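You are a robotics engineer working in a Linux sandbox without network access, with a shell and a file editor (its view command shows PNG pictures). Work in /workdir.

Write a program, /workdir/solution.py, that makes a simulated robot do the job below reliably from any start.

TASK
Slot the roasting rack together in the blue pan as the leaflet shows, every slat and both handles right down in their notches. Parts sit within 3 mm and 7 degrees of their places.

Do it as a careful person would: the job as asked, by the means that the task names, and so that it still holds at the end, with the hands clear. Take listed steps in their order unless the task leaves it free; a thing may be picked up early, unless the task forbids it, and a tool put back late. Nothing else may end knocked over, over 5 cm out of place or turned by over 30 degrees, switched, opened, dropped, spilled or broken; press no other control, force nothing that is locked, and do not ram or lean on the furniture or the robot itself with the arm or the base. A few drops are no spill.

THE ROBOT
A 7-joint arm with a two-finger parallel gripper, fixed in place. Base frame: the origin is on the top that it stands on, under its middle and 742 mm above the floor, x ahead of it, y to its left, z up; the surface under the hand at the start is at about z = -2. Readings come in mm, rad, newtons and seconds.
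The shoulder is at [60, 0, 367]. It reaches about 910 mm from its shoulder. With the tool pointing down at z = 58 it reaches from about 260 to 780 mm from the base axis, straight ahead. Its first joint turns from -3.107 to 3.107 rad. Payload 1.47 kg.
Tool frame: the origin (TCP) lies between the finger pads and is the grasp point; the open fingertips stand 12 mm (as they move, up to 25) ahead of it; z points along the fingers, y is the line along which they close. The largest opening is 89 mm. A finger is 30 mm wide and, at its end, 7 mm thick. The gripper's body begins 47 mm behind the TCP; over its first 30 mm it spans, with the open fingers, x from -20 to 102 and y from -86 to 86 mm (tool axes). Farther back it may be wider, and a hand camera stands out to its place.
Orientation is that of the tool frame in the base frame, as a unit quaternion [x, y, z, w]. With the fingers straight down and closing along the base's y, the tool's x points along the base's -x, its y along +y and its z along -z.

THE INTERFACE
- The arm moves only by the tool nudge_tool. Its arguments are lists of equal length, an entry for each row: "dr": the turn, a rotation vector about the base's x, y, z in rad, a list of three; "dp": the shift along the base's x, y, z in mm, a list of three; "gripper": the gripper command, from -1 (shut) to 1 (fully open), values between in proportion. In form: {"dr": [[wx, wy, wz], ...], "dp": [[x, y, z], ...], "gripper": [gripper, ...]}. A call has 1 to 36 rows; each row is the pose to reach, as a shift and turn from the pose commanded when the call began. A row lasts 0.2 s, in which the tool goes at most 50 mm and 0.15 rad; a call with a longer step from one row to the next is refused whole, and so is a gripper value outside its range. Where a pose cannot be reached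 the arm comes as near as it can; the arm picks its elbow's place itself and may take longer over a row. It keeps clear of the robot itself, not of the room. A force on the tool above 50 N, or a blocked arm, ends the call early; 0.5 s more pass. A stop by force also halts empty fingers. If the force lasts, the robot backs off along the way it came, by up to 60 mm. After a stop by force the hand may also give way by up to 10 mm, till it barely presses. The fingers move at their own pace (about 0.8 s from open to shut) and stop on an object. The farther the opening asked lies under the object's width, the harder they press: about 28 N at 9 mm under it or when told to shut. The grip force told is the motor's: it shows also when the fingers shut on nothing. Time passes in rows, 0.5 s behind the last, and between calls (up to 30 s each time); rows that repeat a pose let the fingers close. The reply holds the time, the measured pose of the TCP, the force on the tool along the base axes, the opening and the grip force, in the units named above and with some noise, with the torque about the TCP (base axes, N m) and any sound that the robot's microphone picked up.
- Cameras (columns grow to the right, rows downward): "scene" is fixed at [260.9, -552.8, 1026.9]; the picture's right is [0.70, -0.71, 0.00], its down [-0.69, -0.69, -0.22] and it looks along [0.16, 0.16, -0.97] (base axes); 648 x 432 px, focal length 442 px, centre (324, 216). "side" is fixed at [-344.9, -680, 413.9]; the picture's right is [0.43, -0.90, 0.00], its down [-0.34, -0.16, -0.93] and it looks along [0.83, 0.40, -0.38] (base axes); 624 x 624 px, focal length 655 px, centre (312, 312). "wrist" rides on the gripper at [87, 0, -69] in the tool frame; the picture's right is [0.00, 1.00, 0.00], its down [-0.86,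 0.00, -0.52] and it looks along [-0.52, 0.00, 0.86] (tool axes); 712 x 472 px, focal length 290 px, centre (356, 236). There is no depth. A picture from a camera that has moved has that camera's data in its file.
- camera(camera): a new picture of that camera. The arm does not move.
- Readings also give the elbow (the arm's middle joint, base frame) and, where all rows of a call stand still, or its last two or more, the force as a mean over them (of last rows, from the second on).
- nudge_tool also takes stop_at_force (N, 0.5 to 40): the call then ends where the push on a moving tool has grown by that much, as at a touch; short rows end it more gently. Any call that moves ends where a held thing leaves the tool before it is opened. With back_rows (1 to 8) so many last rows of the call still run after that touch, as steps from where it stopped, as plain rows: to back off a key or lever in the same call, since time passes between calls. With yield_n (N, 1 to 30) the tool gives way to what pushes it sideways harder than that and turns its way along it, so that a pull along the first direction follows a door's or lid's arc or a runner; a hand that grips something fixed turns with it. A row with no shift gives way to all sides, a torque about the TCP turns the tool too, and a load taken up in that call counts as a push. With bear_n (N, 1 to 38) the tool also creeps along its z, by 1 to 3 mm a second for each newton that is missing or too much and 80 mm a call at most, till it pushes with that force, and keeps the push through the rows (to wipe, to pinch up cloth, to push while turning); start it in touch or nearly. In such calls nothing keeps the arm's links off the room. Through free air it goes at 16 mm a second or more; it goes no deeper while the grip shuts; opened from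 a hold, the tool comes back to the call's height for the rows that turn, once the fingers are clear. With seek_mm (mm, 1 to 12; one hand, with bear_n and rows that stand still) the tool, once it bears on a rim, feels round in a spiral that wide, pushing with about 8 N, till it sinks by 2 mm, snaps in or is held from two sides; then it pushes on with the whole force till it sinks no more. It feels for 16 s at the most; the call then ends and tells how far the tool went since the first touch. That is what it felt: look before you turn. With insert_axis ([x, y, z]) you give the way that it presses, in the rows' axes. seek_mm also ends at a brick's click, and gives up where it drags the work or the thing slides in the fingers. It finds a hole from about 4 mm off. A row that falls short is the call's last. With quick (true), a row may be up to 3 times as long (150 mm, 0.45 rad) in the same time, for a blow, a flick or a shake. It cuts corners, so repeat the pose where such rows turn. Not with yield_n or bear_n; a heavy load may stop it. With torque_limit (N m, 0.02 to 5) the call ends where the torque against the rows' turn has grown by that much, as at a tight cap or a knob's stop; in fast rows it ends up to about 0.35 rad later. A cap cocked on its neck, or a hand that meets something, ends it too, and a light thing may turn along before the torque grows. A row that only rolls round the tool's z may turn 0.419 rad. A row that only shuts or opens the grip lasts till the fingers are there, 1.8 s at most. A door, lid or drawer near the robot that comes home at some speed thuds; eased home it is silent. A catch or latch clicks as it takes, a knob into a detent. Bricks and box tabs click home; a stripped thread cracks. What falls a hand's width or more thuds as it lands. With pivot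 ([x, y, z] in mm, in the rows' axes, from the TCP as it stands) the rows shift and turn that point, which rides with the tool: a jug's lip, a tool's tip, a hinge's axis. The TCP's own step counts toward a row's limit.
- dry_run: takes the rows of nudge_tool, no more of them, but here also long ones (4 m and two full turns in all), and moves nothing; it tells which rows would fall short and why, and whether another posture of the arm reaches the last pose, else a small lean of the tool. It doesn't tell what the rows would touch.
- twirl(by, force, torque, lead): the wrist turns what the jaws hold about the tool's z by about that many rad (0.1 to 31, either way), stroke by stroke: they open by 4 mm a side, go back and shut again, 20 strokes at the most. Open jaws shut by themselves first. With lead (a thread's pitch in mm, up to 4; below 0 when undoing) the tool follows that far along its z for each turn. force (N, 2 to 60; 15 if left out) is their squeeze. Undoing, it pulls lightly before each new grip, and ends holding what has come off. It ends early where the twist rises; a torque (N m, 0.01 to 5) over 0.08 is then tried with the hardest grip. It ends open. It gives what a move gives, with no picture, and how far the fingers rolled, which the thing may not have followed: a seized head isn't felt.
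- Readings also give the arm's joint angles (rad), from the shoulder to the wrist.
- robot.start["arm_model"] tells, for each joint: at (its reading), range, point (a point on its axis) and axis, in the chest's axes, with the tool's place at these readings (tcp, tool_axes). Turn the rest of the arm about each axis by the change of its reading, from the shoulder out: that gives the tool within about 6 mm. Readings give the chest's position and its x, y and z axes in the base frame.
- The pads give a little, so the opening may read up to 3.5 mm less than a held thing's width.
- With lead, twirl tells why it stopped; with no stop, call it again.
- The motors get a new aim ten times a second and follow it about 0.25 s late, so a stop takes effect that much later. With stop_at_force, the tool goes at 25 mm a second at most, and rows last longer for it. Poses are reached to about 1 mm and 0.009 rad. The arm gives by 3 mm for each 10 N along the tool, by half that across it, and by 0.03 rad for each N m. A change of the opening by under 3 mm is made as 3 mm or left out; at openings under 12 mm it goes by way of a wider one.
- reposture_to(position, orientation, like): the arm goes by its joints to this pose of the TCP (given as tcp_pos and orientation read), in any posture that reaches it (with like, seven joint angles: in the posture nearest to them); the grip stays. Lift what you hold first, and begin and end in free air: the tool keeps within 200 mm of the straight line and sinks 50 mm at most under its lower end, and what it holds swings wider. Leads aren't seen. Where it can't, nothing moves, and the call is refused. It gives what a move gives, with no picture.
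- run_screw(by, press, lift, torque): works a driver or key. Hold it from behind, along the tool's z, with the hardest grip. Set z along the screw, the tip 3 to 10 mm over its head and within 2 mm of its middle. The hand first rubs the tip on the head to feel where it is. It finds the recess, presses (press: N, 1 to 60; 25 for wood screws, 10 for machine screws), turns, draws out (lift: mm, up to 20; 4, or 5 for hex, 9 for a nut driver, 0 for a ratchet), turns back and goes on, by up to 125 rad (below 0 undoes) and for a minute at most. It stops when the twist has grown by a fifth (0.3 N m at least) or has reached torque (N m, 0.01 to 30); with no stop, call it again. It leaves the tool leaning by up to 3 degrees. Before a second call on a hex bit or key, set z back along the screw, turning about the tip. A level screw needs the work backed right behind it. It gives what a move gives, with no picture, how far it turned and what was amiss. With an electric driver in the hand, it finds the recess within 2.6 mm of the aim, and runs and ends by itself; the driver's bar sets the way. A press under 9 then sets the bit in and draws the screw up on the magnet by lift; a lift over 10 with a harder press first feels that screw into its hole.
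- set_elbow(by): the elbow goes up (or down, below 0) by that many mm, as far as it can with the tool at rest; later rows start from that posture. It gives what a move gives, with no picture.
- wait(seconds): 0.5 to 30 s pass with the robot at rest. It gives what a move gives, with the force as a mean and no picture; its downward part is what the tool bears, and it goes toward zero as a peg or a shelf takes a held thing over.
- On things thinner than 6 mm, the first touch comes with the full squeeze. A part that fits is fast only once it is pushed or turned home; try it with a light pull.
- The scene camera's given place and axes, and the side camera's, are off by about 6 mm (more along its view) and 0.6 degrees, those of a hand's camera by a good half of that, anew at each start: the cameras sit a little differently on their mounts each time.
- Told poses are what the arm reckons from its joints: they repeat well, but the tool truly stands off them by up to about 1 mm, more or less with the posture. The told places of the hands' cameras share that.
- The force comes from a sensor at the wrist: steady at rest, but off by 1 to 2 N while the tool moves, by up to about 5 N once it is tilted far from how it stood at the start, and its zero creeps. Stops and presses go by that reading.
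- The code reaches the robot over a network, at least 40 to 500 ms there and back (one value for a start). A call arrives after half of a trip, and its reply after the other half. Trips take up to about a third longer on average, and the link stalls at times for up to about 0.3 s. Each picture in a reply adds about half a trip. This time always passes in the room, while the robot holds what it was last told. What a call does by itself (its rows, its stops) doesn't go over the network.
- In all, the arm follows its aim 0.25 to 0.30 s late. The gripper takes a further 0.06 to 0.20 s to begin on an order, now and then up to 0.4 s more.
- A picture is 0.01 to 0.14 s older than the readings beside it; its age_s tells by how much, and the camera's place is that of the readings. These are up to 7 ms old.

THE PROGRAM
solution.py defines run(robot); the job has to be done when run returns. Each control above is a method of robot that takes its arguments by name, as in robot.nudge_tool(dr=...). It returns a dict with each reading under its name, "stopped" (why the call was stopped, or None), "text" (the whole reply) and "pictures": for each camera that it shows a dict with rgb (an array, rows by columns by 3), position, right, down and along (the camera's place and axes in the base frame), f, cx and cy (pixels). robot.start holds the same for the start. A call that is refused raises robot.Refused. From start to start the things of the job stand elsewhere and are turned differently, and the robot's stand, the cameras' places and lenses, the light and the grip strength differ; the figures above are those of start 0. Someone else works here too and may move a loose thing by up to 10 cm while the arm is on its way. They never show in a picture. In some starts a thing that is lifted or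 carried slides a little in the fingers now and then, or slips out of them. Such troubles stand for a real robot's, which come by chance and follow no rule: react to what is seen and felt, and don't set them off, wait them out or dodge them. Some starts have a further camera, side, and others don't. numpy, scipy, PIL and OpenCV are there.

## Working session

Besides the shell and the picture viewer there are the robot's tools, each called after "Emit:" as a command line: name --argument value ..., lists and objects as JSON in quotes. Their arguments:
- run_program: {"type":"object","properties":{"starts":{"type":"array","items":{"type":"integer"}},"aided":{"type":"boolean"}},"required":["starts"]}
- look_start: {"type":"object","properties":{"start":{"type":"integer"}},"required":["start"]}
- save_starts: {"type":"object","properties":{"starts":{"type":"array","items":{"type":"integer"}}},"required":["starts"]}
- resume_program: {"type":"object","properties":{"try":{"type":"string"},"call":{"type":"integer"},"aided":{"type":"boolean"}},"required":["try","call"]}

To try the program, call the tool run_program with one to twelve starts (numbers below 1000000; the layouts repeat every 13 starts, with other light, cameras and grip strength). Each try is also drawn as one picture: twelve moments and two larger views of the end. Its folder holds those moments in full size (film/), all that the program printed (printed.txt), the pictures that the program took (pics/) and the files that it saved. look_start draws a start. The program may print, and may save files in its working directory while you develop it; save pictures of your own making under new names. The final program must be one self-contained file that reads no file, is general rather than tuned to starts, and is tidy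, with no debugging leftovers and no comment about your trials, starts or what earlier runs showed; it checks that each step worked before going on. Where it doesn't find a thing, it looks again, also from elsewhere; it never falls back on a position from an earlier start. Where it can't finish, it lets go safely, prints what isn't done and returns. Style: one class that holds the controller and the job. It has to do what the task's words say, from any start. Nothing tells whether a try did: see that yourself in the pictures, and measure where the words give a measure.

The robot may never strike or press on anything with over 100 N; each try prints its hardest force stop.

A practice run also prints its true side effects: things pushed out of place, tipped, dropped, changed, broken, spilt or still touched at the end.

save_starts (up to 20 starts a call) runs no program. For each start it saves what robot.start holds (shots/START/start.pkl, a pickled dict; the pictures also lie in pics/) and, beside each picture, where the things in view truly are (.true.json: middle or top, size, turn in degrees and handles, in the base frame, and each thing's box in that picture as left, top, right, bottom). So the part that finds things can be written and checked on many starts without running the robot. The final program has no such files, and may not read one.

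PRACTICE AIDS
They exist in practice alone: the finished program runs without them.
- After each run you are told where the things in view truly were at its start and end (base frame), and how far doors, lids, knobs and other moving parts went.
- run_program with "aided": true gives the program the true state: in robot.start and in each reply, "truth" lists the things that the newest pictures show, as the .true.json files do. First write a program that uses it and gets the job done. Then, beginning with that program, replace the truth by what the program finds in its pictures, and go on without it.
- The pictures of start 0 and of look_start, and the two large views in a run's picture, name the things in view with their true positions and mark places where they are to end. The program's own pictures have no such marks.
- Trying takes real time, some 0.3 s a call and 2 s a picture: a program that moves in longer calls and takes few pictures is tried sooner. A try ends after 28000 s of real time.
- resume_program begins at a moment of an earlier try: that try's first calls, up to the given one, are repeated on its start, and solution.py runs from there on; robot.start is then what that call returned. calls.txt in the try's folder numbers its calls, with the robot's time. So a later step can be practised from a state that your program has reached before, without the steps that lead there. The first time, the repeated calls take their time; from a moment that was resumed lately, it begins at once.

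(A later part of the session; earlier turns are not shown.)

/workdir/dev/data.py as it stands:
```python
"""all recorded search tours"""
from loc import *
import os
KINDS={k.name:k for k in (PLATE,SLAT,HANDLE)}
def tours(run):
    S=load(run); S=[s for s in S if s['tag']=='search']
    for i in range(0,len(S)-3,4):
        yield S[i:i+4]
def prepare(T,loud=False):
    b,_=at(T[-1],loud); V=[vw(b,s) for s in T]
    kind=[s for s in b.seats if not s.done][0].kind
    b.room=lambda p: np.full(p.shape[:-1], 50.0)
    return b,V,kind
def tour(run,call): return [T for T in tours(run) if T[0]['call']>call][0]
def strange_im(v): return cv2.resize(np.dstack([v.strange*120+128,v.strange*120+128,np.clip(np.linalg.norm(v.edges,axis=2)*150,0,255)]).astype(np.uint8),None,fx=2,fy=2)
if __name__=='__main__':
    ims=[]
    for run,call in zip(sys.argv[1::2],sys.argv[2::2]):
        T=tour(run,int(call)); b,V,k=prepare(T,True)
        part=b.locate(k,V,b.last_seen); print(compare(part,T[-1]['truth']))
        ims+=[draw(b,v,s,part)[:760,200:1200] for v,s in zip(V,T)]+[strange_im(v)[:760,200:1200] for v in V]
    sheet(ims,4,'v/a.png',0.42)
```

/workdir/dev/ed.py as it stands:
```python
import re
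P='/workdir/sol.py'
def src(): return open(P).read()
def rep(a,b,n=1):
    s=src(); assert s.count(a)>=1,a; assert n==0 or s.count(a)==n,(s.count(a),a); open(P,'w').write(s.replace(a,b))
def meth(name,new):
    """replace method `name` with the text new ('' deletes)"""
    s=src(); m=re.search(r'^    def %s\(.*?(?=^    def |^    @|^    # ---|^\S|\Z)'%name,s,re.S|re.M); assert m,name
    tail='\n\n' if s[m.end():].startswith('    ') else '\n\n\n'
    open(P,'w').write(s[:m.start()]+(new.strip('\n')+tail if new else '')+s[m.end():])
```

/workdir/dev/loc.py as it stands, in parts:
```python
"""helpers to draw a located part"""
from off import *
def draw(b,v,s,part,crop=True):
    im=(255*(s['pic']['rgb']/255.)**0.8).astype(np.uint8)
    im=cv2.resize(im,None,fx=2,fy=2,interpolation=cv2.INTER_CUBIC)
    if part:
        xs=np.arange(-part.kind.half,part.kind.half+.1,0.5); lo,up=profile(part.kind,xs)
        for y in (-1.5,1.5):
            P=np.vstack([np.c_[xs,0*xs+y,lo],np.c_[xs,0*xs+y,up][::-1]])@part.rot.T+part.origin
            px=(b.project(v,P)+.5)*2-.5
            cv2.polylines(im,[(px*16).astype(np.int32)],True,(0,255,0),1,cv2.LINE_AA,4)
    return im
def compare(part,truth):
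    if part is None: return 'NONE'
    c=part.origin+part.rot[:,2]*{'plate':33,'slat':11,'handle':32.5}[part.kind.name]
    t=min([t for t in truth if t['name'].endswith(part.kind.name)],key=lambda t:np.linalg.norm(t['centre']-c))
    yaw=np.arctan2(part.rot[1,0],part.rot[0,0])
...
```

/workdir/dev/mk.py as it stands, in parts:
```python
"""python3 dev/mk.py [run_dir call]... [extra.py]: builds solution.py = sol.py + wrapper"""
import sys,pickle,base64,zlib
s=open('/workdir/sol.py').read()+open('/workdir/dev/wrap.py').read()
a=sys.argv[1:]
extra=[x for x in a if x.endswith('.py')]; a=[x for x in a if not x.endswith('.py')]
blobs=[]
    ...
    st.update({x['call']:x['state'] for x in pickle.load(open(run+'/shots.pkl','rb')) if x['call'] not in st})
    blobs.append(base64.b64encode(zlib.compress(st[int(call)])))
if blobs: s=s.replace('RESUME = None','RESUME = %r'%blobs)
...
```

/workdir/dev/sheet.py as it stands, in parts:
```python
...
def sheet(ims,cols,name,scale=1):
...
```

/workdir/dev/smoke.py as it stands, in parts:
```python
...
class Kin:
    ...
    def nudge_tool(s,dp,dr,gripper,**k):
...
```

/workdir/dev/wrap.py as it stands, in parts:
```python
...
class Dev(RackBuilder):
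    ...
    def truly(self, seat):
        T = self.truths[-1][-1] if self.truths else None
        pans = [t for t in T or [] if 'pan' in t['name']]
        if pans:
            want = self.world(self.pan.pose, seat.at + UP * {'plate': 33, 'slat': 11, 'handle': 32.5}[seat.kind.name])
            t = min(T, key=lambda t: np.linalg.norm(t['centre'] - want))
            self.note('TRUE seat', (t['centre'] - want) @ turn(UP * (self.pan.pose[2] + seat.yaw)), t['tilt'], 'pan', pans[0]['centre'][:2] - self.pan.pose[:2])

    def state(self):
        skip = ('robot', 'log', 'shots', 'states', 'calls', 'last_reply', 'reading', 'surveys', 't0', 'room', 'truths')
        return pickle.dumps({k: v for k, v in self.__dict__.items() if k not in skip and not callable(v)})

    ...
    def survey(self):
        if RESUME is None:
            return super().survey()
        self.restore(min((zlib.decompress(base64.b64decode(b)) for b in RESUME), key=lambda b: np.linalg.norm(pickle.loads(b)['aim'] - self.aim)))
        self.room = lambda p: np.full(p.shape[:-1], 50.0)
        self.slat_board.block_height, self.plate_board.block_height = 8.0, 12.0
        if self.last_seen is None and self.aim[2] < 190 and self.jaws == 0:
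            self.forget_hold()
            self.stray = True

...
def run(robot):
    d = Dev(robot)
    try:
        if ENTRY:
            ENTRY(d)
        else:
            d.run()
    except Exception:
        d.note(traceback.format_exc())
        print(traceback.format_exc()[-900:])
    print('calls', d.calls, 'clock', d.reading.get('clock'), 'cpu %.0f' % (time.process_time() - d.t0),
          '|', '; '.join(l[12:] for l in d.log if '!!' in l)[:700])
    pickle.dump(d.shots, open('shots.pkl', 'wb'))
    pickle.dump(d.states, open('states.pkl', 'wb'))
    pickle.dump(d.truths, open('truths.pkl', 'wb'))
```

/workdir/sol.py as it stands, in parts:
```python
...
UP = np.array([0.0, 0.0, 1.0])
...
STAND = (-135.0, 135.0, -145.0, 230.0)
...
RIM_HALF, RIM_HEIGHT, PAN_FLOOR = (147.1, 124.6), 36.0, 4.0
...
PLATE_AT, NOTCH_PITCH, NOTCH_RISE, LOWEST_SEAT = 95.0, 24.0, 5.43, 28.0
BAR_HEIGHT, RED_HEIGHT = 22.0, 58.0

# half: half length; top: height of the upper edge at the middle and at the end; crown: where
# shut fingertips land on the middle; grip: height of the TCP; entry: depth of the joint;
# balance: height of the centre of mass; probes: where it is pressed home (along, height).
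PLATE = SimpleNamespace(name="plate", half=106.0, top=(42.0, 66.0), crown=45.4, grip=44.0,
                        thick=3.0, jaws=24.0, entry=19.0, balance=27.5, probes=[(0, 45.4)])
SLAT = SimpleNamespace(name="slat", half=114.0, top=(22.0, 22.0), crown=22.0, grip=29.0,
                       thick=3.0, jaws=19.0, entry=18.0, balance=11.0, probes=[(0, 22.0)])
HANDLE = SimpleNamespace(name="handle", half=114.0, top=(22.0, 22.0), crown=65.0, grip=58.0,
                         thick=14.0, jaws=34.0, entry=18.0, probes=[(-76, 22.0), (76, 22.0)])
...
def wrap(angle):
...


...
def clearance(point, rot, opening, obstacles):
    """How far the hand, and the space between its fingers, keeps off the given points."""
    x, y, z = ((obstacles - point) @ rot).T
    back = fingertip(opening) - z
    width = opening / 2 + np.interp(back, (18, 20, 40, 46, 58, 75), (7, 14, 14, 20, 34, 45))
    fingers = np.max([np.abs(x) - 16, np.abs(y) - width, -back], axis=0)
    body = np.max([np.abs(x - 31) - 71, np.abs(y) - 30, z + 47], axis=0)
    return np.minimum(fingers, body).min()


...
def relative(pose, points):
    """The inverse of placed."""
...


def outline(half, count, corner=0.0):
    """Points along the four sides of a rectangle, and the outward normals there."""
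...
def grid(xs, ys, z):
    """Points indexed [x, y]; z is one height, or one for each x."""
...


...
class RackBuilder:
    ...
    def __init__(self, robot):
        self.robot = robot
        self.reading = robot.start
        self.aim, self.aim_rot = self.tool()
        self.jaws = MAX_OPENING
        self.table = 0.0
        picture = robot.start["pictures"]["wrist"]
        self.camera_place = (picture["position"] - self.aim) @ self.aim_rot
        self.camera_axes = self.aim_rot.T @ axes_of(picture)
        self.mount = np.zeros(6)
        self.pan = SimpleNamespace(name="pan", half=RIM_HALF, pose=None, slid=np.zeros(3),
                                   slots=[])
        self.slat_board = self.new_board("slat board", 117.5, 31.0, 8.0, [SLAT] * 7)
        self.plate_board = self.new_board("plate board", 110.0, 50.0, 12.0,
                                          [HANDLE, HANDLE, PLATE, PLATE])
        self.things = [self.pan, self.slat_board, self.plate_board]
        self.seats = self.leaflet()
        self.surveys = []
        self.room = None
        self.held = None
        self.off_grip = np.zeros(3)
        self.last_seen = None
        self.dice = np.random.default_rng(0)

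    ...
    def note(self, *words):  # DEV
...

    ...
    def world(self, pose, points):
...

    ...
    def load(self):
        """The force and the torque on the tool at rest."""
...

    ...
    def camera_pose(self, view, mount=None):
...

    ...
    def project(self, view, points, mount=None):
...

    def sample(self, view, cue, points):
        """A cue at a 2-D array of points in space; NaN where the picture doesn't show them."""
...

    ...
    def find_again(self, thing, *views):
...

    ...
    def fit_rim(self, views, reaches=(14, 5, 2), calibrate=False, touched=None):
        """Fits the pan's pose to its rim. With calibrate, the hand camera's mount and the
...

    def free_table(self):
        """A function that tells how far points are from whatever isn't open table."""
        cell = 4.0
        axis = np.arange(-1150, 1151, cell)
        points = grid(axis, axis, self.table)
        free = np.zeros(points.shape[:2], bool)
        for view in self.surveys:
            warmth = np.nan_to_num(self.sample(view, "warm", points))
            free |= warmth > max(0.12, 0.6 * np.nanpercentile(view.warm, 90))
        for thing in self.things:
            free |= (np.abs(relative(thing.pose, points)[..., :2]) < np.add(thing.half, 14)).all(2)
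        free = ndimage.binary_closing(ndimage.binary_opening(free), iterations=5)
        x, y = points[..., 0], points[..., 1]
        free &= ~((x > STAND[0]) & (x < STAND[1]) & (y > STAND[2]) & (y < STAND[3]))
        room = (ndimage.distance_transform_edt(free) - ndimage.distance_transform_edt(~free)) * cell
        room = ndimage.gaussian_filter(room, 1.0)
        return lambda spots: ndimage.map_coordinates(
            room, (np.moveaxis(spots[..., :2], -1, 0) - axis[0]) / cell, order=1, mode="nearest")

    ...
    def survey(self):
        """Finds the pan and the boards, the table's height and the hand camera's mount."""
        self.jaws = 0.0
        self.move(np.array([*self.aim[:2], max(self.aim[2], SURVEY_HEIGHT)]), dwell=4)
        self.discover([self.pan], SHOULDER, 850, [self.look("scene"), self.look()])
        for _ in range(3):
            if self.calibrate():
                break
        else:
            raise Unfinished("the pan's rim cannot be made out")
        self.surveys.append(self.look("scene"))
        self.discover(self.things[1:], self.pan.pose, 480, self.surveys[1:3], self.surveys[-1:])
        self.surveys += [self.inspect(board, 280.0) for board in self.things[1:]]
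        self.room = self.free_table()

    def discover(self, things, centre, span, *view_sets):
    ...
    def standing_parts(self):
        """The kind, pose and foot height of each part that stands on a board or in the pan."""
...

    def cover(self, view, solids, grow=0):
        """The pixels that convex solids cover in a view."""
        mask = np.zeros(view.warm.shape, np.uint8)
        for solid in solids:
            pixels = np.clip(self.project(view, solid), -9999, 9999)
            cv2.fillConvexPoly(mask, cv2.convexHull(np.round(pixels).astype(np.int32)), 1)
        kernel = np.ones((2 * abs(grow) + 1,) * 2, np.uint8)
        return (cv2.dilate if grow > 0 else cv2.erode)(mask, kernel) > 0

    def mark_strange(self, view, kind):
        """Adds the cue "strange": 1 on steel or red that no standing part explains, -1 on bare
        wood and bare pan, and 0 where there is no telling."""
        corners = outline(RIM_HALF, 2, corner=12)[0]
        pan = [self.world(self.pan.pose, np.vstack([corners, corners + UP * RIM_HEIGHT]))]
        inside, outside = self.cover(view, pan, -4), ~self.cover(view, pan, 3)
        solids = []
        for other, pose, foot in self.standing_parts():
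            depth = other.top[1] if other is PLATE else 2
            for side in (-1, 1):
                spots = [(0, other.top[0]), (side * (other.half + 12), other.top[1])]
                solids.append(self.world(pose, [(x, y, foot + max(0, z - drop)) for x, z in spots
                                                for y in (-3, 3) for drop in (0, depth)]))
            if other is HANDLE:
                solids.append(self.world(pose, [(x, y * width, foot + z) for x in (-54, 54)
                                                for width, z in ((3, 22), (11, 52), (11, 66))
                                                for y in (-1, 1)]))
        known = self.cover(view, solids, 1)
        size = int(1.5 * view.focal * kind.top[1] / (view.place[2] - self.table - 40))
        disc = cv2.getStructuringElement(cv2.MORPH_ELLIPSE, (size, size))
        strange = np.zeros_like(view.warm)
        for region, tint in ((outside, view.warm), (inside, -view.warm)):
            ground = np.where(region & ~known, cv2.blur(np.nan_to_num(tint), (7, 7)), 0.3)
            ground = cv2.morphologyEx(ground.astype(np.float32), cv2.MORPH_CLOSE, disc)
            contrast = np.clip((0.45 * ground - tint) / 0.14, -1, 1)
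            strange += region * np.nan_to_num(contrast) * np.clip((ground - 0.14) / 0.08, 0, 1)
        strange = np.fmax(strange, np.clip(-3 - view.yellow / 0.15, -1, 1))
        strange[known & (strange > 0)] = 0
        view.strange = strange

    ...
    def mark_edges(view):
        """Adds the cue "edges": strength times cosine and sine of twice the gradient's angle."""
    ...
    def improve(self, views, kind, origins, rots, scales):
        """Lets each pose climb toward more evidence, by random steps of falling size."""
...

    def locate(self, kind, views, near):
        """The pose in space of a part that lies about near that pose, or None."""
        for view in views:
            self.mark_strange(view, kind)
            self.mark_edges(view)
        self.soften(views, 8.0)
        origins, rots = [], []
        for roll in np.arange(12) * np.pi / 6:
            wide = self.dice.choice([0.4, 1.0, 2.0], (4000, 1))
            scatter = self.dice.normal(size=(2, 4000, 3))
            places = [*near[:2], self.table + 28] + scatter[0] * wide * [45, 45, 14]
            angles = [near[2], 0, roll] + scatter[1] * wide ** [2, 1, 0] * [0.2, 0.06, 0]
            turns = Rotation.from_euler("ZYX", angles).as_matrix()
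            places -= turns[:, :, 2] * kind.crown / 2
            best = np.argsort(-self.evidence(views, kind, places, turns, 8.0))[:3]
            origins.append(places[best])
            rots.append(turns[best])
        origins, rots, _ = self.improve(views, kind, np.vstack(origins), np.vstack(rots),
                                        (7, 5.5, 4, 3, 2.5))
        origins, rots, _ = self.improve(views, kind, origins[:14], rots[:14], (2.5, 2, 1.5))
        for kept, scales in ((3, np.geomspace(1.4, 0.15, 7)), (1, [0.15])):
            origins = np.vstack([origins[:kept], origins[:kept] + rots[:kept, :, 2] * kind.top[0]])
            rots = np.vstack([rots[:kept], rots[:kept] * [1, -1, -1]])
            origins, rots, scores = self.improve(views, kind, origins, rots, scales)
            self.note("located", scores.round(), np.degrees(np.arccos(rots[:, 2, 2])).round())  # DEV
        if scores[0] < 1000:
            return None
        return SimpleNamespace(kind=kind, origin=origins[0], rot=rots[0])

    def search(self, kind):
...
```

Emit:
resume_program --try "016_start4" --call 293

```text
start 4: the program ran to its end; ended at 719 s after 49 calls; force stops 1, the hardest at 50 N; side effects: none; picture: runs/018_start4/film.png
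truly, at the start (base frame, mm): blue roasting pan middle [431.0, -364.0, 13.0], turned 168.0 degrees; notched plate middle [760.0, -383.0, 40.0], turned 92.0 degrees; notched plate middle [810.0, -382.0, 40.0], turned 92.0 degrees; red lifting handle middle [660.0, -386.0, 40.0], turned 92.0 degrees; steel slat middle [20.0, -368.0, 18.0], turned 90.0 degrees; steel slat middle [51.0, -368.0, 18.0], turned 90.0 degrees; steel slat middle [82.0, -368.0, 18.0], turned 90.0 degrees; steel slat middle [113.0, -368.0, 18.0], turned 90.0 degrees; steel slat middle [144.0, -368.0, 18.0], turned 90.0 degrees; steel slat middle [175.0, -367.0, 18.0], turned 90.0 degrees; steel slat middle [206.0, -367.0, 18.0], turned 90.0 degrees; red lifting handle middle [710.0, -384.0, 40.0], turned 92.0 degrees; slat board middle [113.0, -368.0, 5.0], turned 0.0 degrees; rack leaflet middle [466.0, -95.0, 128.0], turned 0.0 degrees
truly, at the end (base frame, mm): blue roasting pan middle [292.0, -351.0, 13.0], turned 168.0 degrees; notched plate middle [199.0, -331.0, 32.0], turned 78.0 degrees; notched plate middle [385.0, -370.0, 32.0], turned 78.0 degrees; red lifting handle middle [515.0, -345.0, 40.0], turned 90.0 degrees; steel slat middle [-102.0, -409.0, 18.0], turned 92.0 degrees; steel slat middle [-70.0, -408.0, 18.0], turned 92.0 degrees; steel slat middle [-39.0, -407.0, 18.0], turned 92.0 degrees; steel slat middle [-8.0, -412.0, 18.0], turned 91.0 degrees; steel slat middle [23.0, -405.0, 18.0], turned 92.0 degrees; steel slat middle [54.0, -404.0, 18.0], turned 92.0 degrees; steel slat middle [80.0, -404.0, 17.0], turned 92.0 degrees; red lifting handle middle [565.0, -345.0, 40.0], turned 90.0 degrees; slat board middle [-8.0, -406.0, 5.0], turned 2.0 degrees
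t 2.4  back -0.7 [0.0, 1.0, 0.8]
t 5.4  back -0.3 [0.3, 0.9, 1.0]
t 6.7  back -0.1 [0.1, 0.8, 1.1]
t 7.0  back 7.0 [-0.2, 0.6, 0.8]
t 8.3  back 6.8 [0.0, 0.9, 1.2]
t 9.5  back 7.2 [0.3, 0.8, 0.1]
t 10.1  back 7.0 [0.1, 0.6, 0.1]
t 11.2  back 7.0 [0.1, 0.5, 0.0]
t 12.5  back 7.0 [0.1, 0.5, 0.4]
t 13.0  back 7.1 [0.0, 0.4, 0.0]
t 14.1  back 7.0 [-0.1, 0.5, 0.5]
t 16.0  back 21.3 [-0.1, 0.2, 0.5]
```

```bash
cd /workdir && cat > solution.py <<'E'
import numpy as np
def run(robot):
    G=[2*30/89-1]
    def go(d,step=30,dr=0,**k):
        n=max(int(np.linalg.norm(d)/step),int(abs(dr)/0.14))+1
        rows=[(np.array(d)*(i+1)/n).tolist() for i in range(n)]
        rr=[[0,0,dr*(i+1)/n] for i in range(n)]
        if not k: rows+=rows[-1:]*2; rr+=rr[-1:]*2
        return robot.nudge_tool(dp=rows,dr=rr,gripper=G*len(rows),**k)
    r=go([0,0,90])
    r=go([0,0,0],dr=np.radians(-14))
    a=np.radians(78); u=np.array([np.cos(a),np.sin(a),0]); n=np.array([np.sin(a),-np.cos(a),0])
    c=np.array([199,-331,0])-60*u
    top=-1+42+24*75/106
    for op in (30,6):
      G[0]=2*op/89-1
      for t in ((3,14,16,18,21,24,28) if op==30 else (3,10,16,19,23,28,33)):
        r=go(c+n*(1.5+op/2+t)+[0,0,top+24+25]-r['tcp_pos'])
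        r=go([0,0,-85],3,stop_at_force=3)
        p=np.array(r['tcp_pos'])
        print(r['opening'],'t %.1f  behind tcp %.1f'%((p-c)@n-1.5-r['opening']/2,top-p[2]),r['stopped'][18:60])
        r=go([0,0,top+49-p[2]])
    G[0]=-1
    r=go([0,0,80]); r=go(c+n*16+[0,0,top+129]-r['tcp_pos'],dr=np.pi/2)
    for t in (10,15,16.5,18,21):
        r=go(c+n*(1.5+t)+[0,0,top+24+25]-r['tcp_pos'])
        r=go([0,0,-85],3,stop_at_force=3)
        p=np.array(r['tcp_pos'])
        print('x %.1f  behind tcp %.1f'%((p-c)@n-1.5,top-p[2]),r['stopped'][18:60])
        r=go([0,0,top+49-p[2]])
E
```

```text
(no output)
```

Emit:
resume_program --try "016_start4" --call 293

```text
start 4: the program ran to its end; ended at 813 s after 61 calls; force stops 0; side effects: none; picture: runs/019_start4/film.png
truly, at the start (base frame, mm): blue roasting pan middle [431.0, -364.0, 13.0], turned 168.0 degrees; notched plate middle [760.0, -383.0, 40.0], turned 92.0 degrees; notched plate middle [810.0, -382.0, 40.0], turned 92.0 degrees; red lifting handle middle [660.0, -386.0, 40.0], turned 92.0 degrees; steel slat middle [20.0, -368.0, 18.0], turned 90.0 degrees; steel slat middle [51.0, -368.0, 18.0], turned 90.0 degrees; steel slat middle [82.0, -368.0, 18.0], turned 90.0 degrees; steel slat middle [113.0, -368.0, 18.0], turned 90.0 degrees; steel slat middle [144.0, -368.0, 18.0], turned 90.0 degrees; steel slat middle [175.0, -367.0, 18.0], turned 90.0 degrees; steel slat middle [206.0, -367.0, 18.0], turned 90.0 degrees; red lifting handle middle [710.0, -384.0, 40.0], turned 92.0 degrees; slat board middle [113.0, -368.0, 5.0], turned 0.0 degrees; rack leaflet middle [466.0, -95.0, 128.0], turned 0.0 degrees
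truly, at the end (base frame, mm): blue roasting pan middle [292.0, -351.0, 13.0], turned 168.0 degrees; notched plate middle [198.0, -332.0, 32.0], turned 78.0 degrees; notched plate middle [385.0, -370.0, 32.0], turned 78.0 degrees; red lifting handle middle [515.0, -345.0, 40.0], turned 90.0 degrees; steel slat middle [-101.0, -409.0, 18.0], turned 92.0 degrees; steel slat middle [-70.0, -408.0, 18.0], turned 92.0 degrees; steel slat middle [-39.0, -407.0, 18.0], turned 92.0 degrees; steel slat middle [-8.0, -412.0, 18.0], turned 91.0 degrees; steel slat middle [23.0, -405.0, 18.0], turned 92.0 degrees; steel slat middle [54.0, -404.0, 18.0], turned 92.0 degrees; steel slat middle [80.0, -404.0, 17.0], turned 92.0 degrees; red lifting handle middle [565.0, -345.0, 40.0], turned 90.0 degrees; slat board middle [-8.0, -406.0, 5.0], turned 2.0 degrees; rack leaflet middle [466.0, -95.0, 128.0], turned 0.0 degrees; plate board middle [590.0, -345.0, 7.0], turned 0.0 degrees
29.6 t 3.1  behind tcp -25.0  the force on the tool changed by as much 
29.6 t 14.9  behind tcp 20.2  the force on the tool changed by as much 
29.6 t 16.5  behind tcp 22.1  the force on the tool changed by as much 
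29.1 t 20.3  behind tcp 25.8  the force on the tool changed by as much 
29.6 t 22.4  behind tcp 28.4  the force on the tool changed by as much 
29.6 t 24.3  behind tcp 29.8  the force on the tool changed by as much 
29.6 t 29.1  behind tcp 33.7  the force on the tool changed by as much 
5.6 t 3.5  behind tcp -24.5  the force on the tool changed by as much 
5.6 t 10.5  behind tcp -14.5  the force on the tool changed by as much 
5.2 t 17.4  behind tcp 23.0  the force on the tool changed by as much 
5.2 t 19.9  behind tcp 25.3  the force on the tool changed by as much 
5.2 t 23.8  behind tcp 29.6  the force on the tool changed by as much 
5.6 t 28.9  behind tcp 33.2  the force on the tool changed by as much 
5.2 t 34.0  behind tcp 33.8  the force on the tool changed by as much 
x 10.3  behind tcp -22.5  the force on the tool changed by as much 
x 14.9  behind tcp 34.3  the force on the tool changed by as much 
x 16.7  behind tcp 34.6  the force on the tool changed by as much 
x 18.4  behind tcp 34.1  the force on the tool changed by as much 
x 20.6  behind tcp 34.2  the force on the tool changed by as much
```

```bash
cd /workdir
rm -f v/*; cat > dev/q.py <<'E'
from data import *
ims=[]
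for run,call in (('016_start4',170),('016_start4',203),('016_start3',397)):
    T=tour(run,call); b,V,k=prepare(T)
    part=b.locate(k,V,b.last_seen); print(compare(part,T[-1]['truth']))
    for v in V:
        pts=grid(np.arange(-120,120,.25),[0],0.0)[:,0][None]+np.arange(30,-8,-.25)[:,None,None]*UP
        side=np.sign((b.camera_pose(v)[0]-part.origin)@part.rot[:,1])
        im=b.sample(v,'rgb',part.origin+(pts+[0,1.5*side,0])@part.rot.T)
        ims.append(np.nan_to_num(im).astype(np.uint8))
sheet(ims,2,'v/a.png',0.9)
E
python3 dev/q.py
```

```text
err [-0.3 -0.6  0.4] yaw 0.4 tilt 119 true 58
err [-0.1  0.   0.7] yaw -0.1 tilt 120 true 122
err [0.5 0.1 0.6] yaw -0.4 tilt 120 true 58
```

View /workdir/v/a.png

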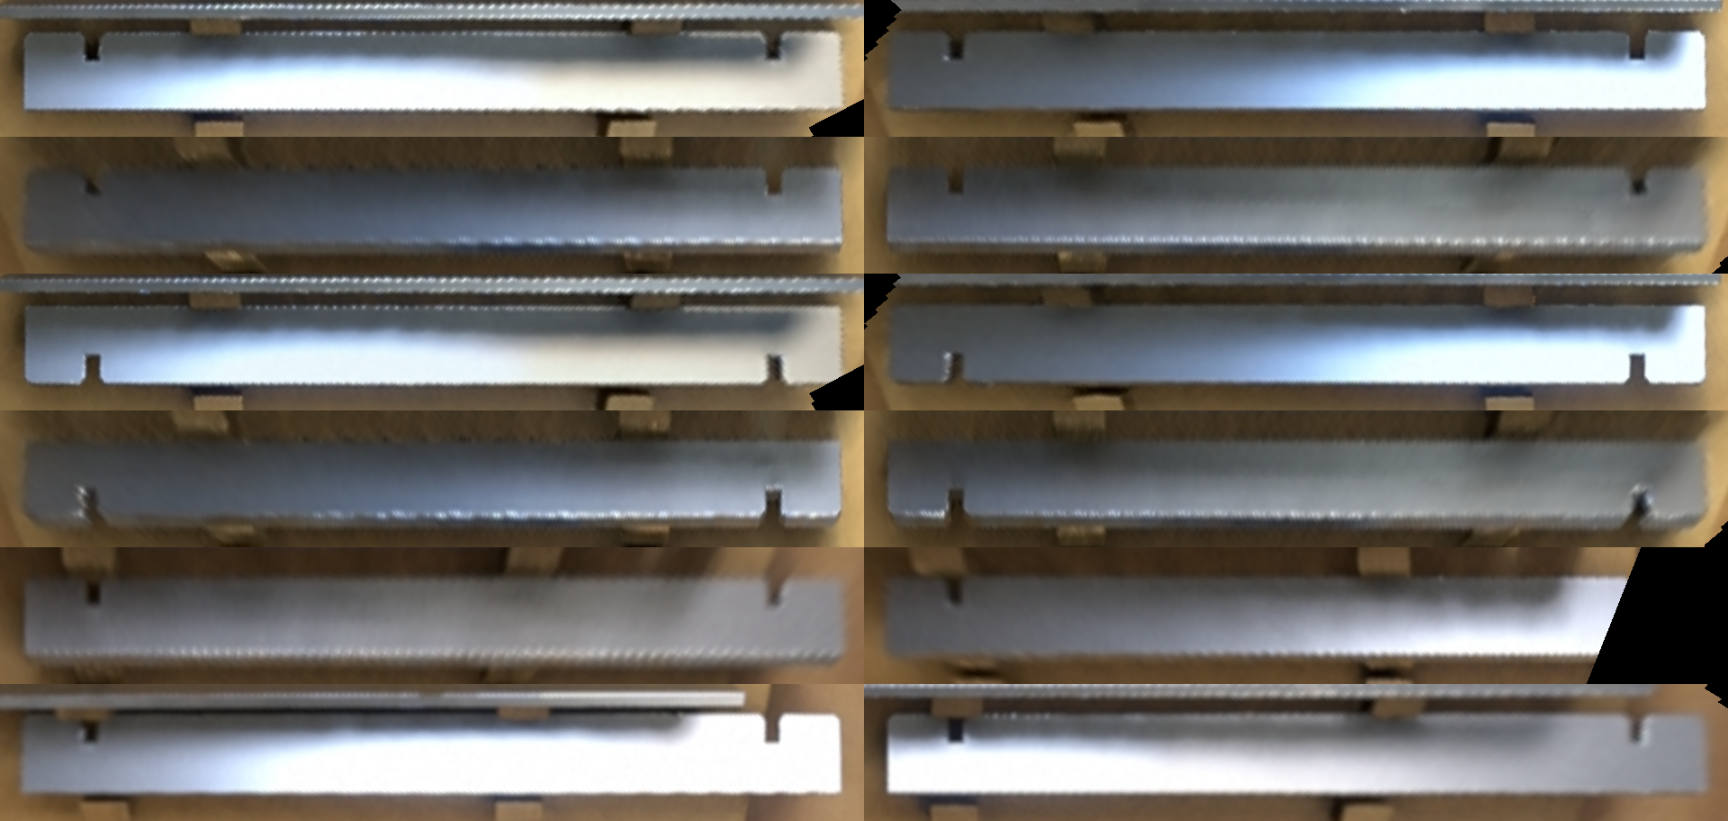

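```bash
cd /workdir && rm -f v/*; cat > dev/q.py <<'E'
from data import *
ims=[]
for run,call in (('016_start1',67),('016_start2',67),('016_start6',100)):
    T=tour(run,call); b,V,k=prepare(T)
    for v in V: b.mark_strange(v,k); b.mark_edges(v)
    ims+=[draw(b,v,s,None)[:760,200:1200] for v,s in list(zip(V,T))[:2]]+[strange_im(v)[:760,200:1200] for v in V[:2]]
sheet(ims,4,'v/a.png',0.42)
E
python3 dev/q.py
```

```text
(no output)
```

View /workdir/v/a.png

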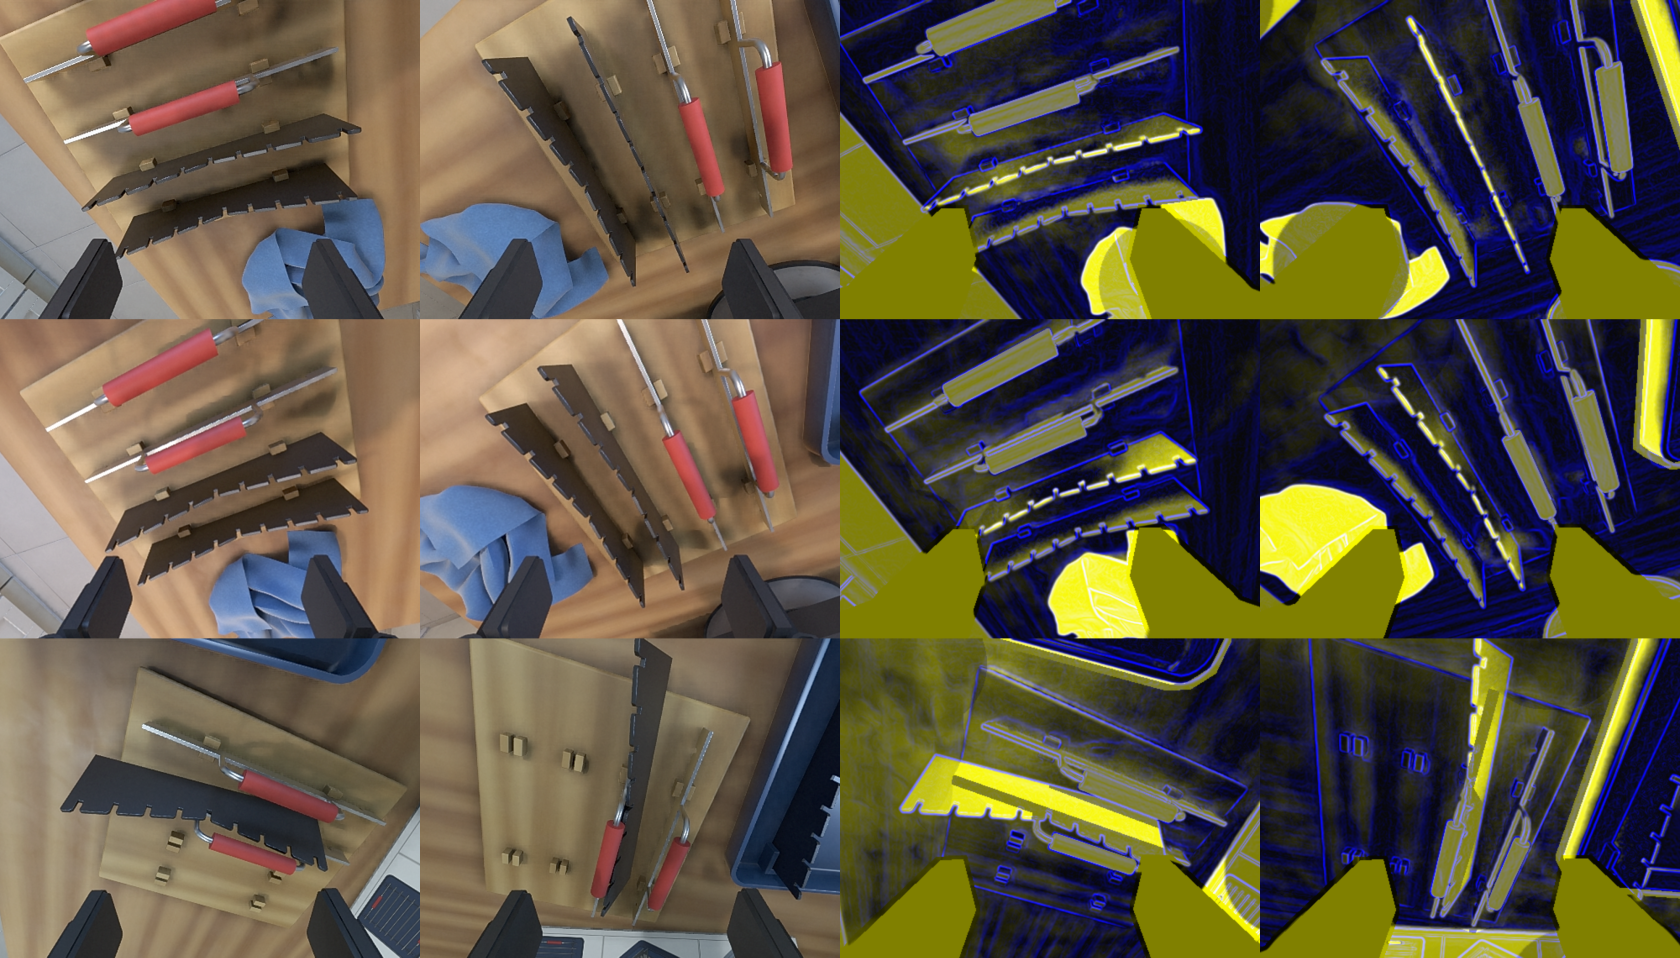

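```bash
cd /workdir && cp sol.py dev/sol_v4.py && cat > dev/p.py <<'E'
from ed import *
rep("(18, 20, 40, 46, 58, 75), (7, 14, 14, 20, 34, 45))","(5.5, 6.5, 45, 58, 75), (7, 14.5, 14.5, 29, 45))")
rep("return np.minimum(fingers, body).min()","return np.minimum(fingers, body).min(initial=99.0)")
meth('free_table','''
    def map_table(self):
        """Maps how far each spot is from whatever is neither open table nor part of the job."""
        points = grid(MAP_AXIS, MAP_AXIS, self.table)
        free = np.zeros(points.shape[:2], bool)
        for view in self.surveys:
            warmth = np.nan_to_num(self.sample(view, "warm", points))
            free |= warmth > max(0.12, 0.6 * np.nanpercentile(view.warm, 90))
        for thing in self.things:
            free |= (np.abs(relative(thing.pose, points)[..., :2]) < np.add(thing.half, 14)).all(2)
        free = ndimage.binary_closing(ndimage.binary_opening(free), iterations=5)
        x, y = points[..., 0], points[..., 1]
        free &= ~((x > STAND[0]) & (x < STAND[1]) & (y > STAND[2]) & (y < STAND[3]))
        cells = ndimage.distance_transform_edt(free) - ndimage.distance_transform_edt(~free)
        self.room_map = ndimage.gaussian_filter(cells * MAP_CELL, 1.0)

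    def room(self, points):
        cells = (np.moveaxis(points[..., :2], -1, 0) - MAP_AXIS[0]) / MAP_CELL
        return ndimage.map_coordinates(self.room_map, cells, order=1, mode="nearest")
''')
rep("        self.room = self.free_table()\n","        self.map_table()\n")
rep("        self.room = None\n","        self.room_map = None\n")
rep("BAR_HEIGHT, RED_HEIGHT = 22.0, 58.0\n","BAR_HEIGHT, RED_HEIGHT = 22.0, 58.0\nMAP_CELL = 4.0\nMAP_AXIS = np.arange(-1150, 1151, MAP_CELL)\n")
meth('cover','''
    def cover(self, view, solids, grow=0):
        """The pixels that convex solids cover in a view."""
        mask = np.zeros(view.warm.shape, np.uint8)
        for solid in solids:
            pixels = self.project(view, solid)
            pixels = pixels[np.abs(pixels).max(1) < 5000]
            if len(pixels):
                cv2.fillConvexPoly(mask, cv2.convexHull(np.round(pixels).astype(np.int32)), 1)
        kernel = np.ones((2 * abs(grow) + 1,) * 2, np.uint8)
        return (cv2.dilate if grow > 0 else cv2.erode)(mask, kernel) > 0

    def known_parts(self, view):
        """The pixels where standing parts don't look like the ground that they mirror."""
        solids = []
        for kind, pose, foot in self.standing_parts():
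            depth = kind.top[1] if kind is PLATE else 2
            for side in (-1, 1):
                spots = [(0, kind.top[0]), (side * (kind.half + 12), kind.top[1])]
                solids.append(self.world(pose, [(x, y, foot + max(0, z - drop)) for x, z in spots
                                                for y in (-3, 3) for drop in (0, depth)]))
            if kind is HANDLE:
                solids.append(self.world(pose, [(x, y * width, foot + z) for x in (-54, 54)
                                                for width, z in ((3, 22), (11, 52), (11, 66))
                                                for y in (-1, 1)]))
        return self.cover(view, solids, 1)

    def over_table(self, view):
        """The pixels that show open table, or things of the job on it."""
        place, axes = self.camera_pose(view)
        pixels = np.dstack(np.indices(view.warm.shape)[::-1]) - view.centre
        rays = pixels @ axes[:, :2].T / view.focal + axes[:, 2]
        rays /= np.maximum(-rays[..., 2:], 0.1)
        return np.all([self.room(place + rays * (place[2] - self.table - height)) > 4
                       for height in (0, 30)], axis=0)
''')
meth('mark_strange','''
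    def mark_strange(self, view, kind):
        """Adds the cue "strange": 1 on steel or red that no standing part explains, -1 on bare
        wood and bare pan, and 0 where there is no telling."""
        rim = outline(RIM_HALF, 20, corner=12)[0]
        pan = [self.world(self.pan.pose, np.vstack([rim, rim + UP * RIM_HEIGHT]))]
        in_pan, on_wood = self.cover(view, pan, -4), self.over_table(view) & ~self.cover(view, pan, 3)
        known = self.known_parts(view)
        size = int(1.5 * view.focal * kind.top[1] / (view.place[2] - self.table - 40))
        disc = cv2.getStructuringElement(cv2.MORPH_ELLIPSE, (size, size))

        def ground(cue, region):
            shown = region & ~known & np.isfinite(cue)
            filled = np.where(shown, cue, np.median(np.append(cue[shown], 0))).astype(np.float32)
            return cv2.morphologyEx(cv2.blur(filled, (7, 7)), cv2.MORPH_CLOSE, disc)

        strange = np.zeros_like(view.warm)
        for region, tint in ((on_wood, view.warm), (in_pan, -view.warm)):
            full = ground(tint, region)
            contrast = (0.45 * full - tint) / 0.14
            if kind is PLATE:
                contrast = np.fmax(contrast, (ground(view.light, region) - view.light - 0.6) / 0.25)
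            strange += region * np.nan_to_num(contrast).clip(-1, 1) * (full / 0.08 - 1.75).clip(0, 1)
        strange = np.fmax(strange, np.clip(-3 - view.yellow / 0.15, -1, 1))
        strange[known & (strange > 0)] = 0
        view.strange = strange
''')
rep('''    def locate(self, kind, views, near):''','''    def notches_shown(self, views, part, height):
        """How strongly the views show a slat's two notches at that height."""
        xs, zs = np.arange(-8, 8.1, 0.5), height + np.arange(-1.5, 2.0)
        total = 0.0
        for view, end in product(views, (-PLATE_AT, PLATE_AT)):
            points = part.origin + grid(end + xs, zs, 0.0)[..., [0, 2, 1]] @ part.rot.T
            shades = np.log(self.sample(view, "rgb", points) + 20).mean(1)
            middle = shades[10:-10]
            odd = ((middle - shades[:-20]) * (middle - shades[20:])).sum(1)
            total += np.sqrt(np.nan_to_num(odd).clip(0, 1).max())
        return total

    def locate(self, kind, views, near):''')
rep('''        if scores[0] < 1000:
            return None
        return SimpleNamespace(kind=kind, origin=origins[0], rot=rots[0])
''','''        part = SimpleNamespace(kind=kind, origin=origins[0], rot=rots[0])
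        part.score = scores[0]  # DEV
        if kind is SLAT:
            low, high = (self.notches_shown(views, part, height) for height in (3, BAR_HEIGHT - 3))
            part.notch = low, high  # DEV
            self.note("notches", low, high)  # DEV
            if high > low + 0.5 * part.rot[2, 2]:
                part.origin, part.rot = part.origin + part.rot[:, 2] * BAR_HEIGHT, part.rot * [1, -1, -1]
        return part if scores[0] > 1000 else None
''')
rep('''        for kept, scales in ((3, np.geomspace(1.4, 0.15, 7)), (1, [0.15])):
            origins = np.vstack([origins[:kept], origins[:kept] + rots[:kept, :, 2] * kind.top[0]])
            rots = np.vstack([rots[:kept], rots[:kept] * [1, -1, -1]])
            origins, rots, scores = self.improve(views, kind, origins, rots, scales)
            self.note("located", scores.round(), np.degrees(np.arccos(rots[:, 2, 2])).round())  # DEV
''','''        origins = np.vstack([origins[:3], origins[:3] + rots[:3, :, 2] * kind.top[0]])
        rots = np.vstack([rots[:3], rots[:3] * [1, -1, -1]])
        origins, rots, scores = self.improve(views, kind, origins, rots, np.geomspace(1.4, 0.15, 7))
        self.note("located", scores.round(), np.degrees(np.arccos(rots[:, 2, 2])).round())  # DEV
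''')
s=open('/workdir/dev/wrap.py').read()
s=s.replace("'room', 'truths'","'room_map', 'truths'")
s=s.replace("""        self.room = lambda p: np.full(p.shape[:-1], 50.0)
""","""        self.room_map = self.room_map.astype(float) if self.room_map is not None else np.full((9, 9), 50.0)
""")
s=s.replace("""    pickle.dump(d.truths,""","""    pickle.dump(d.room_map, open('room.pkl', 'wb'))
    pickle.dump(d.truths,""")
s=s.replace("t = min(T, key=lambda t: np.linalg.norm(t['centre'] - want))","t = min([t for t in T if 'tilt' in t], key=lambda t: np.linalg.norm(t['centre'] - want))")
open('/workdir/dev/wrap.py','w').write(s)
s=open('/workdir/dev/mk.py').read()
s=s.replace("    blobs.append(base64.b64encode(zlib.compress(st[int(call)])))","""    d=pickle.loads(st[int(call)])
    if os.path.exists(run+'/room.pkl'): d['room_map']=pickle.load(open(run+'/room.pkl','rb')).clip(-60,40).round().astype('int8')
    blobs.append(base64.b64encode(zlib.compress(pickle.dumps(d))))""").replace("import sys,","import os,sys,")
open('/workdir/dev/mk.py','w').write(s)
s=open('/workdir/dev/data.py').read()
s=s.replace("""    S=load(run); S=[s for s in S if s['tag']=='search']
""","""    S=load(run); f=f'/workdir/runs/{run}/room.pkl'
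    if not os.path.exists(f):
        n=[i for i,s in enumerate(S) if s['tag']=='inspect'][1]
        b,_=at(S[n+1],False); b.surveys=[vw(b,s) for s in S[n-5:n+1]]; b.map_table(); pickle.dump(b.room_map,open(f,'wb'))
    room=pickle.load(open(f,'rb'))
    S=[dict(s,room=room,run=run) for s in S if s['tag']=='search']
""").replace("b.room=lambda p: np.full(p.shape[:-1], 50.0)","""b.room_map=T[0]['room']
    for thing in b.things:
        if np.linalg.norm((thing.pose-b.aim)[:2])<260 and b.find_again(thing,*V) and thing is b.pan: b.fit_rim(V)""")
open('/workdir/dev/data.py','w').write(s)
E
cd dev && python3 p.py && cd .. && cat > dev/bench.py <<'E'
"""python3 dev/bench.py run[:maxcall]... : the finder on recorded tours"""
from data import *
from multiprocessing import Pool
cv2.setNumThreads(1)
def one(T):
    b,V,k=prepare(T); t=time.process_time()
    part=b.locate(k,V,b.last_seen)
    return '%s %d %s %s | %s %s %.0fs'%(T[0]['run'][4:],T[-1]['call'],k.name,compare(part,T[-1]['truth']),part and round(part.score),np.round(getattr(part,'notch',0),1),time.process_time()-t)
if __name__=='__main__':
    jobs=[]
    for a in sys.argv[1:]:
        run,_,m=a.partition(':')
        jobs+=[T for T in tours(run) if T[-1]['call']<=int(m or 9999)]
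    for r in Pool(2).imap(one,jobs): print(r,flush=True)
E
OMP_NUM_THREADS=1 python3 dev/bench.py 016_start0:129 016_start1:106 016_start2:99 016_start3 016_start4:303 016_start5 016_start6 016_start7:282
```

```text
start0 129 plate err [0.1 0.1 1.2] yaw -0.0 tilt 4 true 4 | 6707 0 16s
start1 77 plate err [-0.4 -0.4  2.1] yaw -0.0 tilt 4 true 4 | 6580 0 16s
start1 104 plate err [-211.4  -36.6  -34.2] yaw 52.0 tilt 88 true 4 | 1982 0 16s
start2 77 plate err [0.2 0.7 1.4] yaw 0.3 tilt 4 true 4 | 7124 0 16s
start2 99 plate err [  1.2  21.9 -26.5] yaw -0.7 tilt 108 true 4 | 8233 0 16s
start3 174 slat err [ 1.   0.9 -0.4] yaw 0.0 tilt 0 true 0 | 3289 [3.3 1.1] 6s
start3 213 slat err [-0.2  2.5 -1.4] yaw 0.6 tilt 118 true 122 | 5095 [8.  0.1] 6s
start3 260 slat err [ 1.2  1.6 -1.2] yaw -0.0 tilt 179 true 180 | 3332 [7.5 3.2] 6s
start3 281 slat err [-0.2  1.6 -0.4] yaw 0.3 tilt 118 true 118 | 6215 [7.1 0.1] 6s
start3 333 slat err [ 0.   1.4 -1. ] yaw 0.1 tilt 3 true 3 | 3338 [1.4 0.7] 6s
start3 371 slat err [ 0.3  1.2 -0.2] yaw 0.2 tilt 117 true 117 | 7198 [7.4 0.2] 5s
start3 392 slat err [ 1.   1.3 -1.6] yaw -0.3 tilt 61 true 58 | 6128 [7.7 0.4] 6s
start3 405 slat err [0.5 0.2 0.7] yaw -0.4 tilt 61 true 58 | 6190 [0.2 7. ] 6s
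start3 426 slat err [ 0.7 -0.2  0.7] yaw -0.1 tilt 1 true 0 | 3139 [1.3 0.8] 6s
start4 77 plate err [ 0.6 -0.5  0.7] yaw -0.2 tilt 80 true 80 | 14318 0 15s
start4 92 plate err [  1.3  -8.8 -28.5] yaw 0.6 tilt 104 true 44 | 8228 0 15s
start4 158 slat err [ 0.3 -0.5  0.5] yaw 0.3 tilt 120 true 122 | 6335 [7.9 0.4] 5s
start4 178 slat err [-0.2 -0.7  0.4] yaw 0.3 tilt 60 true 58 | 6031 [0.4 7.5] 5s
start4 191 slat err [ 0.  -0.9  0.3] yaw 0.3 tilt 60 true 58 | 5945 [0.2 6. ] 5s
start4 211 slat err [-0.1  0.   0.6] yaw -0.2 tilt 120 true 122 | 6316 [7.9 0.4] 5s
start4 231 slat err [-0.2 -0.   0.4] yaw -0.1 tilt 61 true 58 | 6023 [0.4 7.1] 5s
start4 251 slat err [0.1 0.1 0.9] yaw -0.1 tilt 120 true 122 | 6264 [8.  0.5] 5s
start4 271 slat err [-0.6  0.   0.8] yaw -0.1 tilt 60 true 58 | 5957 [0.3 7.4] 6s
start4 291 slat err [-0.1 -0.5  2.5] yaw -0.0 tilt 91 true 90 | 7955 [7.7 0.1] 6s
start4 303 slat err [-0.3 -0.7  2.2] yaw -0.0 tilt 87 true 90 | 7982 [7.7 0.1] 5s
start5 120 slat err [-0.1  0.3 -0.9] yaw 0.5 tilt 0 true 0 | 3643 [2.  1.1] 5s
start5 222 slat err [ 0.5 -0.5 -0.8] yaw 0.5 tilt 0 true 0 | 4017 [1.8 1.1] 5s
start5 259 slat err [ 0.7  0.1 -0.6] yaw 0.6 tilt 0 true 0 | 3857 [1.4 1. ] 5s
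start6 110 plate err [-18.9  22.3 -34.2] yaw 2.5 tilt 91 true 0 | 3930 0 15s
start6 132 plate err [-0.5 -2.1 -0.6] yaw 0.4 tilt 76 true 77 | 8774 0 15s
start6 206 slat err [-0.  -0.7  0.2] yaw 0.4 tilt 1 true 0 | 3900 [2.  1.1] 5s
start6 354 handle err [ 0.6 -1.3  0.2] yaw 0.1 tilt 3 true 3 | 4089 0 8s
start6 395 handle err [-0.2  0.1 -0.2] yaw 0.1 tilt 130 true 129 | 5986 0 7s
start7 77 plate err [ 0.6 -0.2 -0.1] yaw -0.2 tilt 90 true 90 | 15221 0 15s
start7 201 slat err [-0.7  0.2  1. ] yaw -0.7 tilt 1 true 0 | 3009 [2.2 0.6] 6s
start7 262 slat err [-0.2  0.5 -0.1] yaw -0.8 tilt 124 true 122 | 5112 [7.8 0.1] 5s
start7 282 slat err [ 0.2 -0.3 -0.1] yaw -0.0 tilt 122 true 122 | 5292 [7.9 0.1] 5s
```

```bash
cd /workdir && rm -f v/*; python3 dev/data.py 016_start4 80 016_start6 100 | grep -v rim
```

```text
    find plate board [ 595.812 -343.245    4.75 ] 0.86
    located [8228. 8228. 8226. 5901. 5805. 5715.] [104. 104. 104. 101.  94.  89.]
err [  1.3  -8.8 -28.5] yaw 0.6 tilt 104 true 44
    find pan [489.168 215.55    1.635] 0.8
    find plate board [404.037 500.269   6.15 ] 0.88
    located [3930. 3926. 3909. 3346. 3326. 3269.] [91. 93. 88. 90. 88. 85.]
err [-18.9  22.3 -34.2] yaw 2.5 tilt 91 true 0
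```

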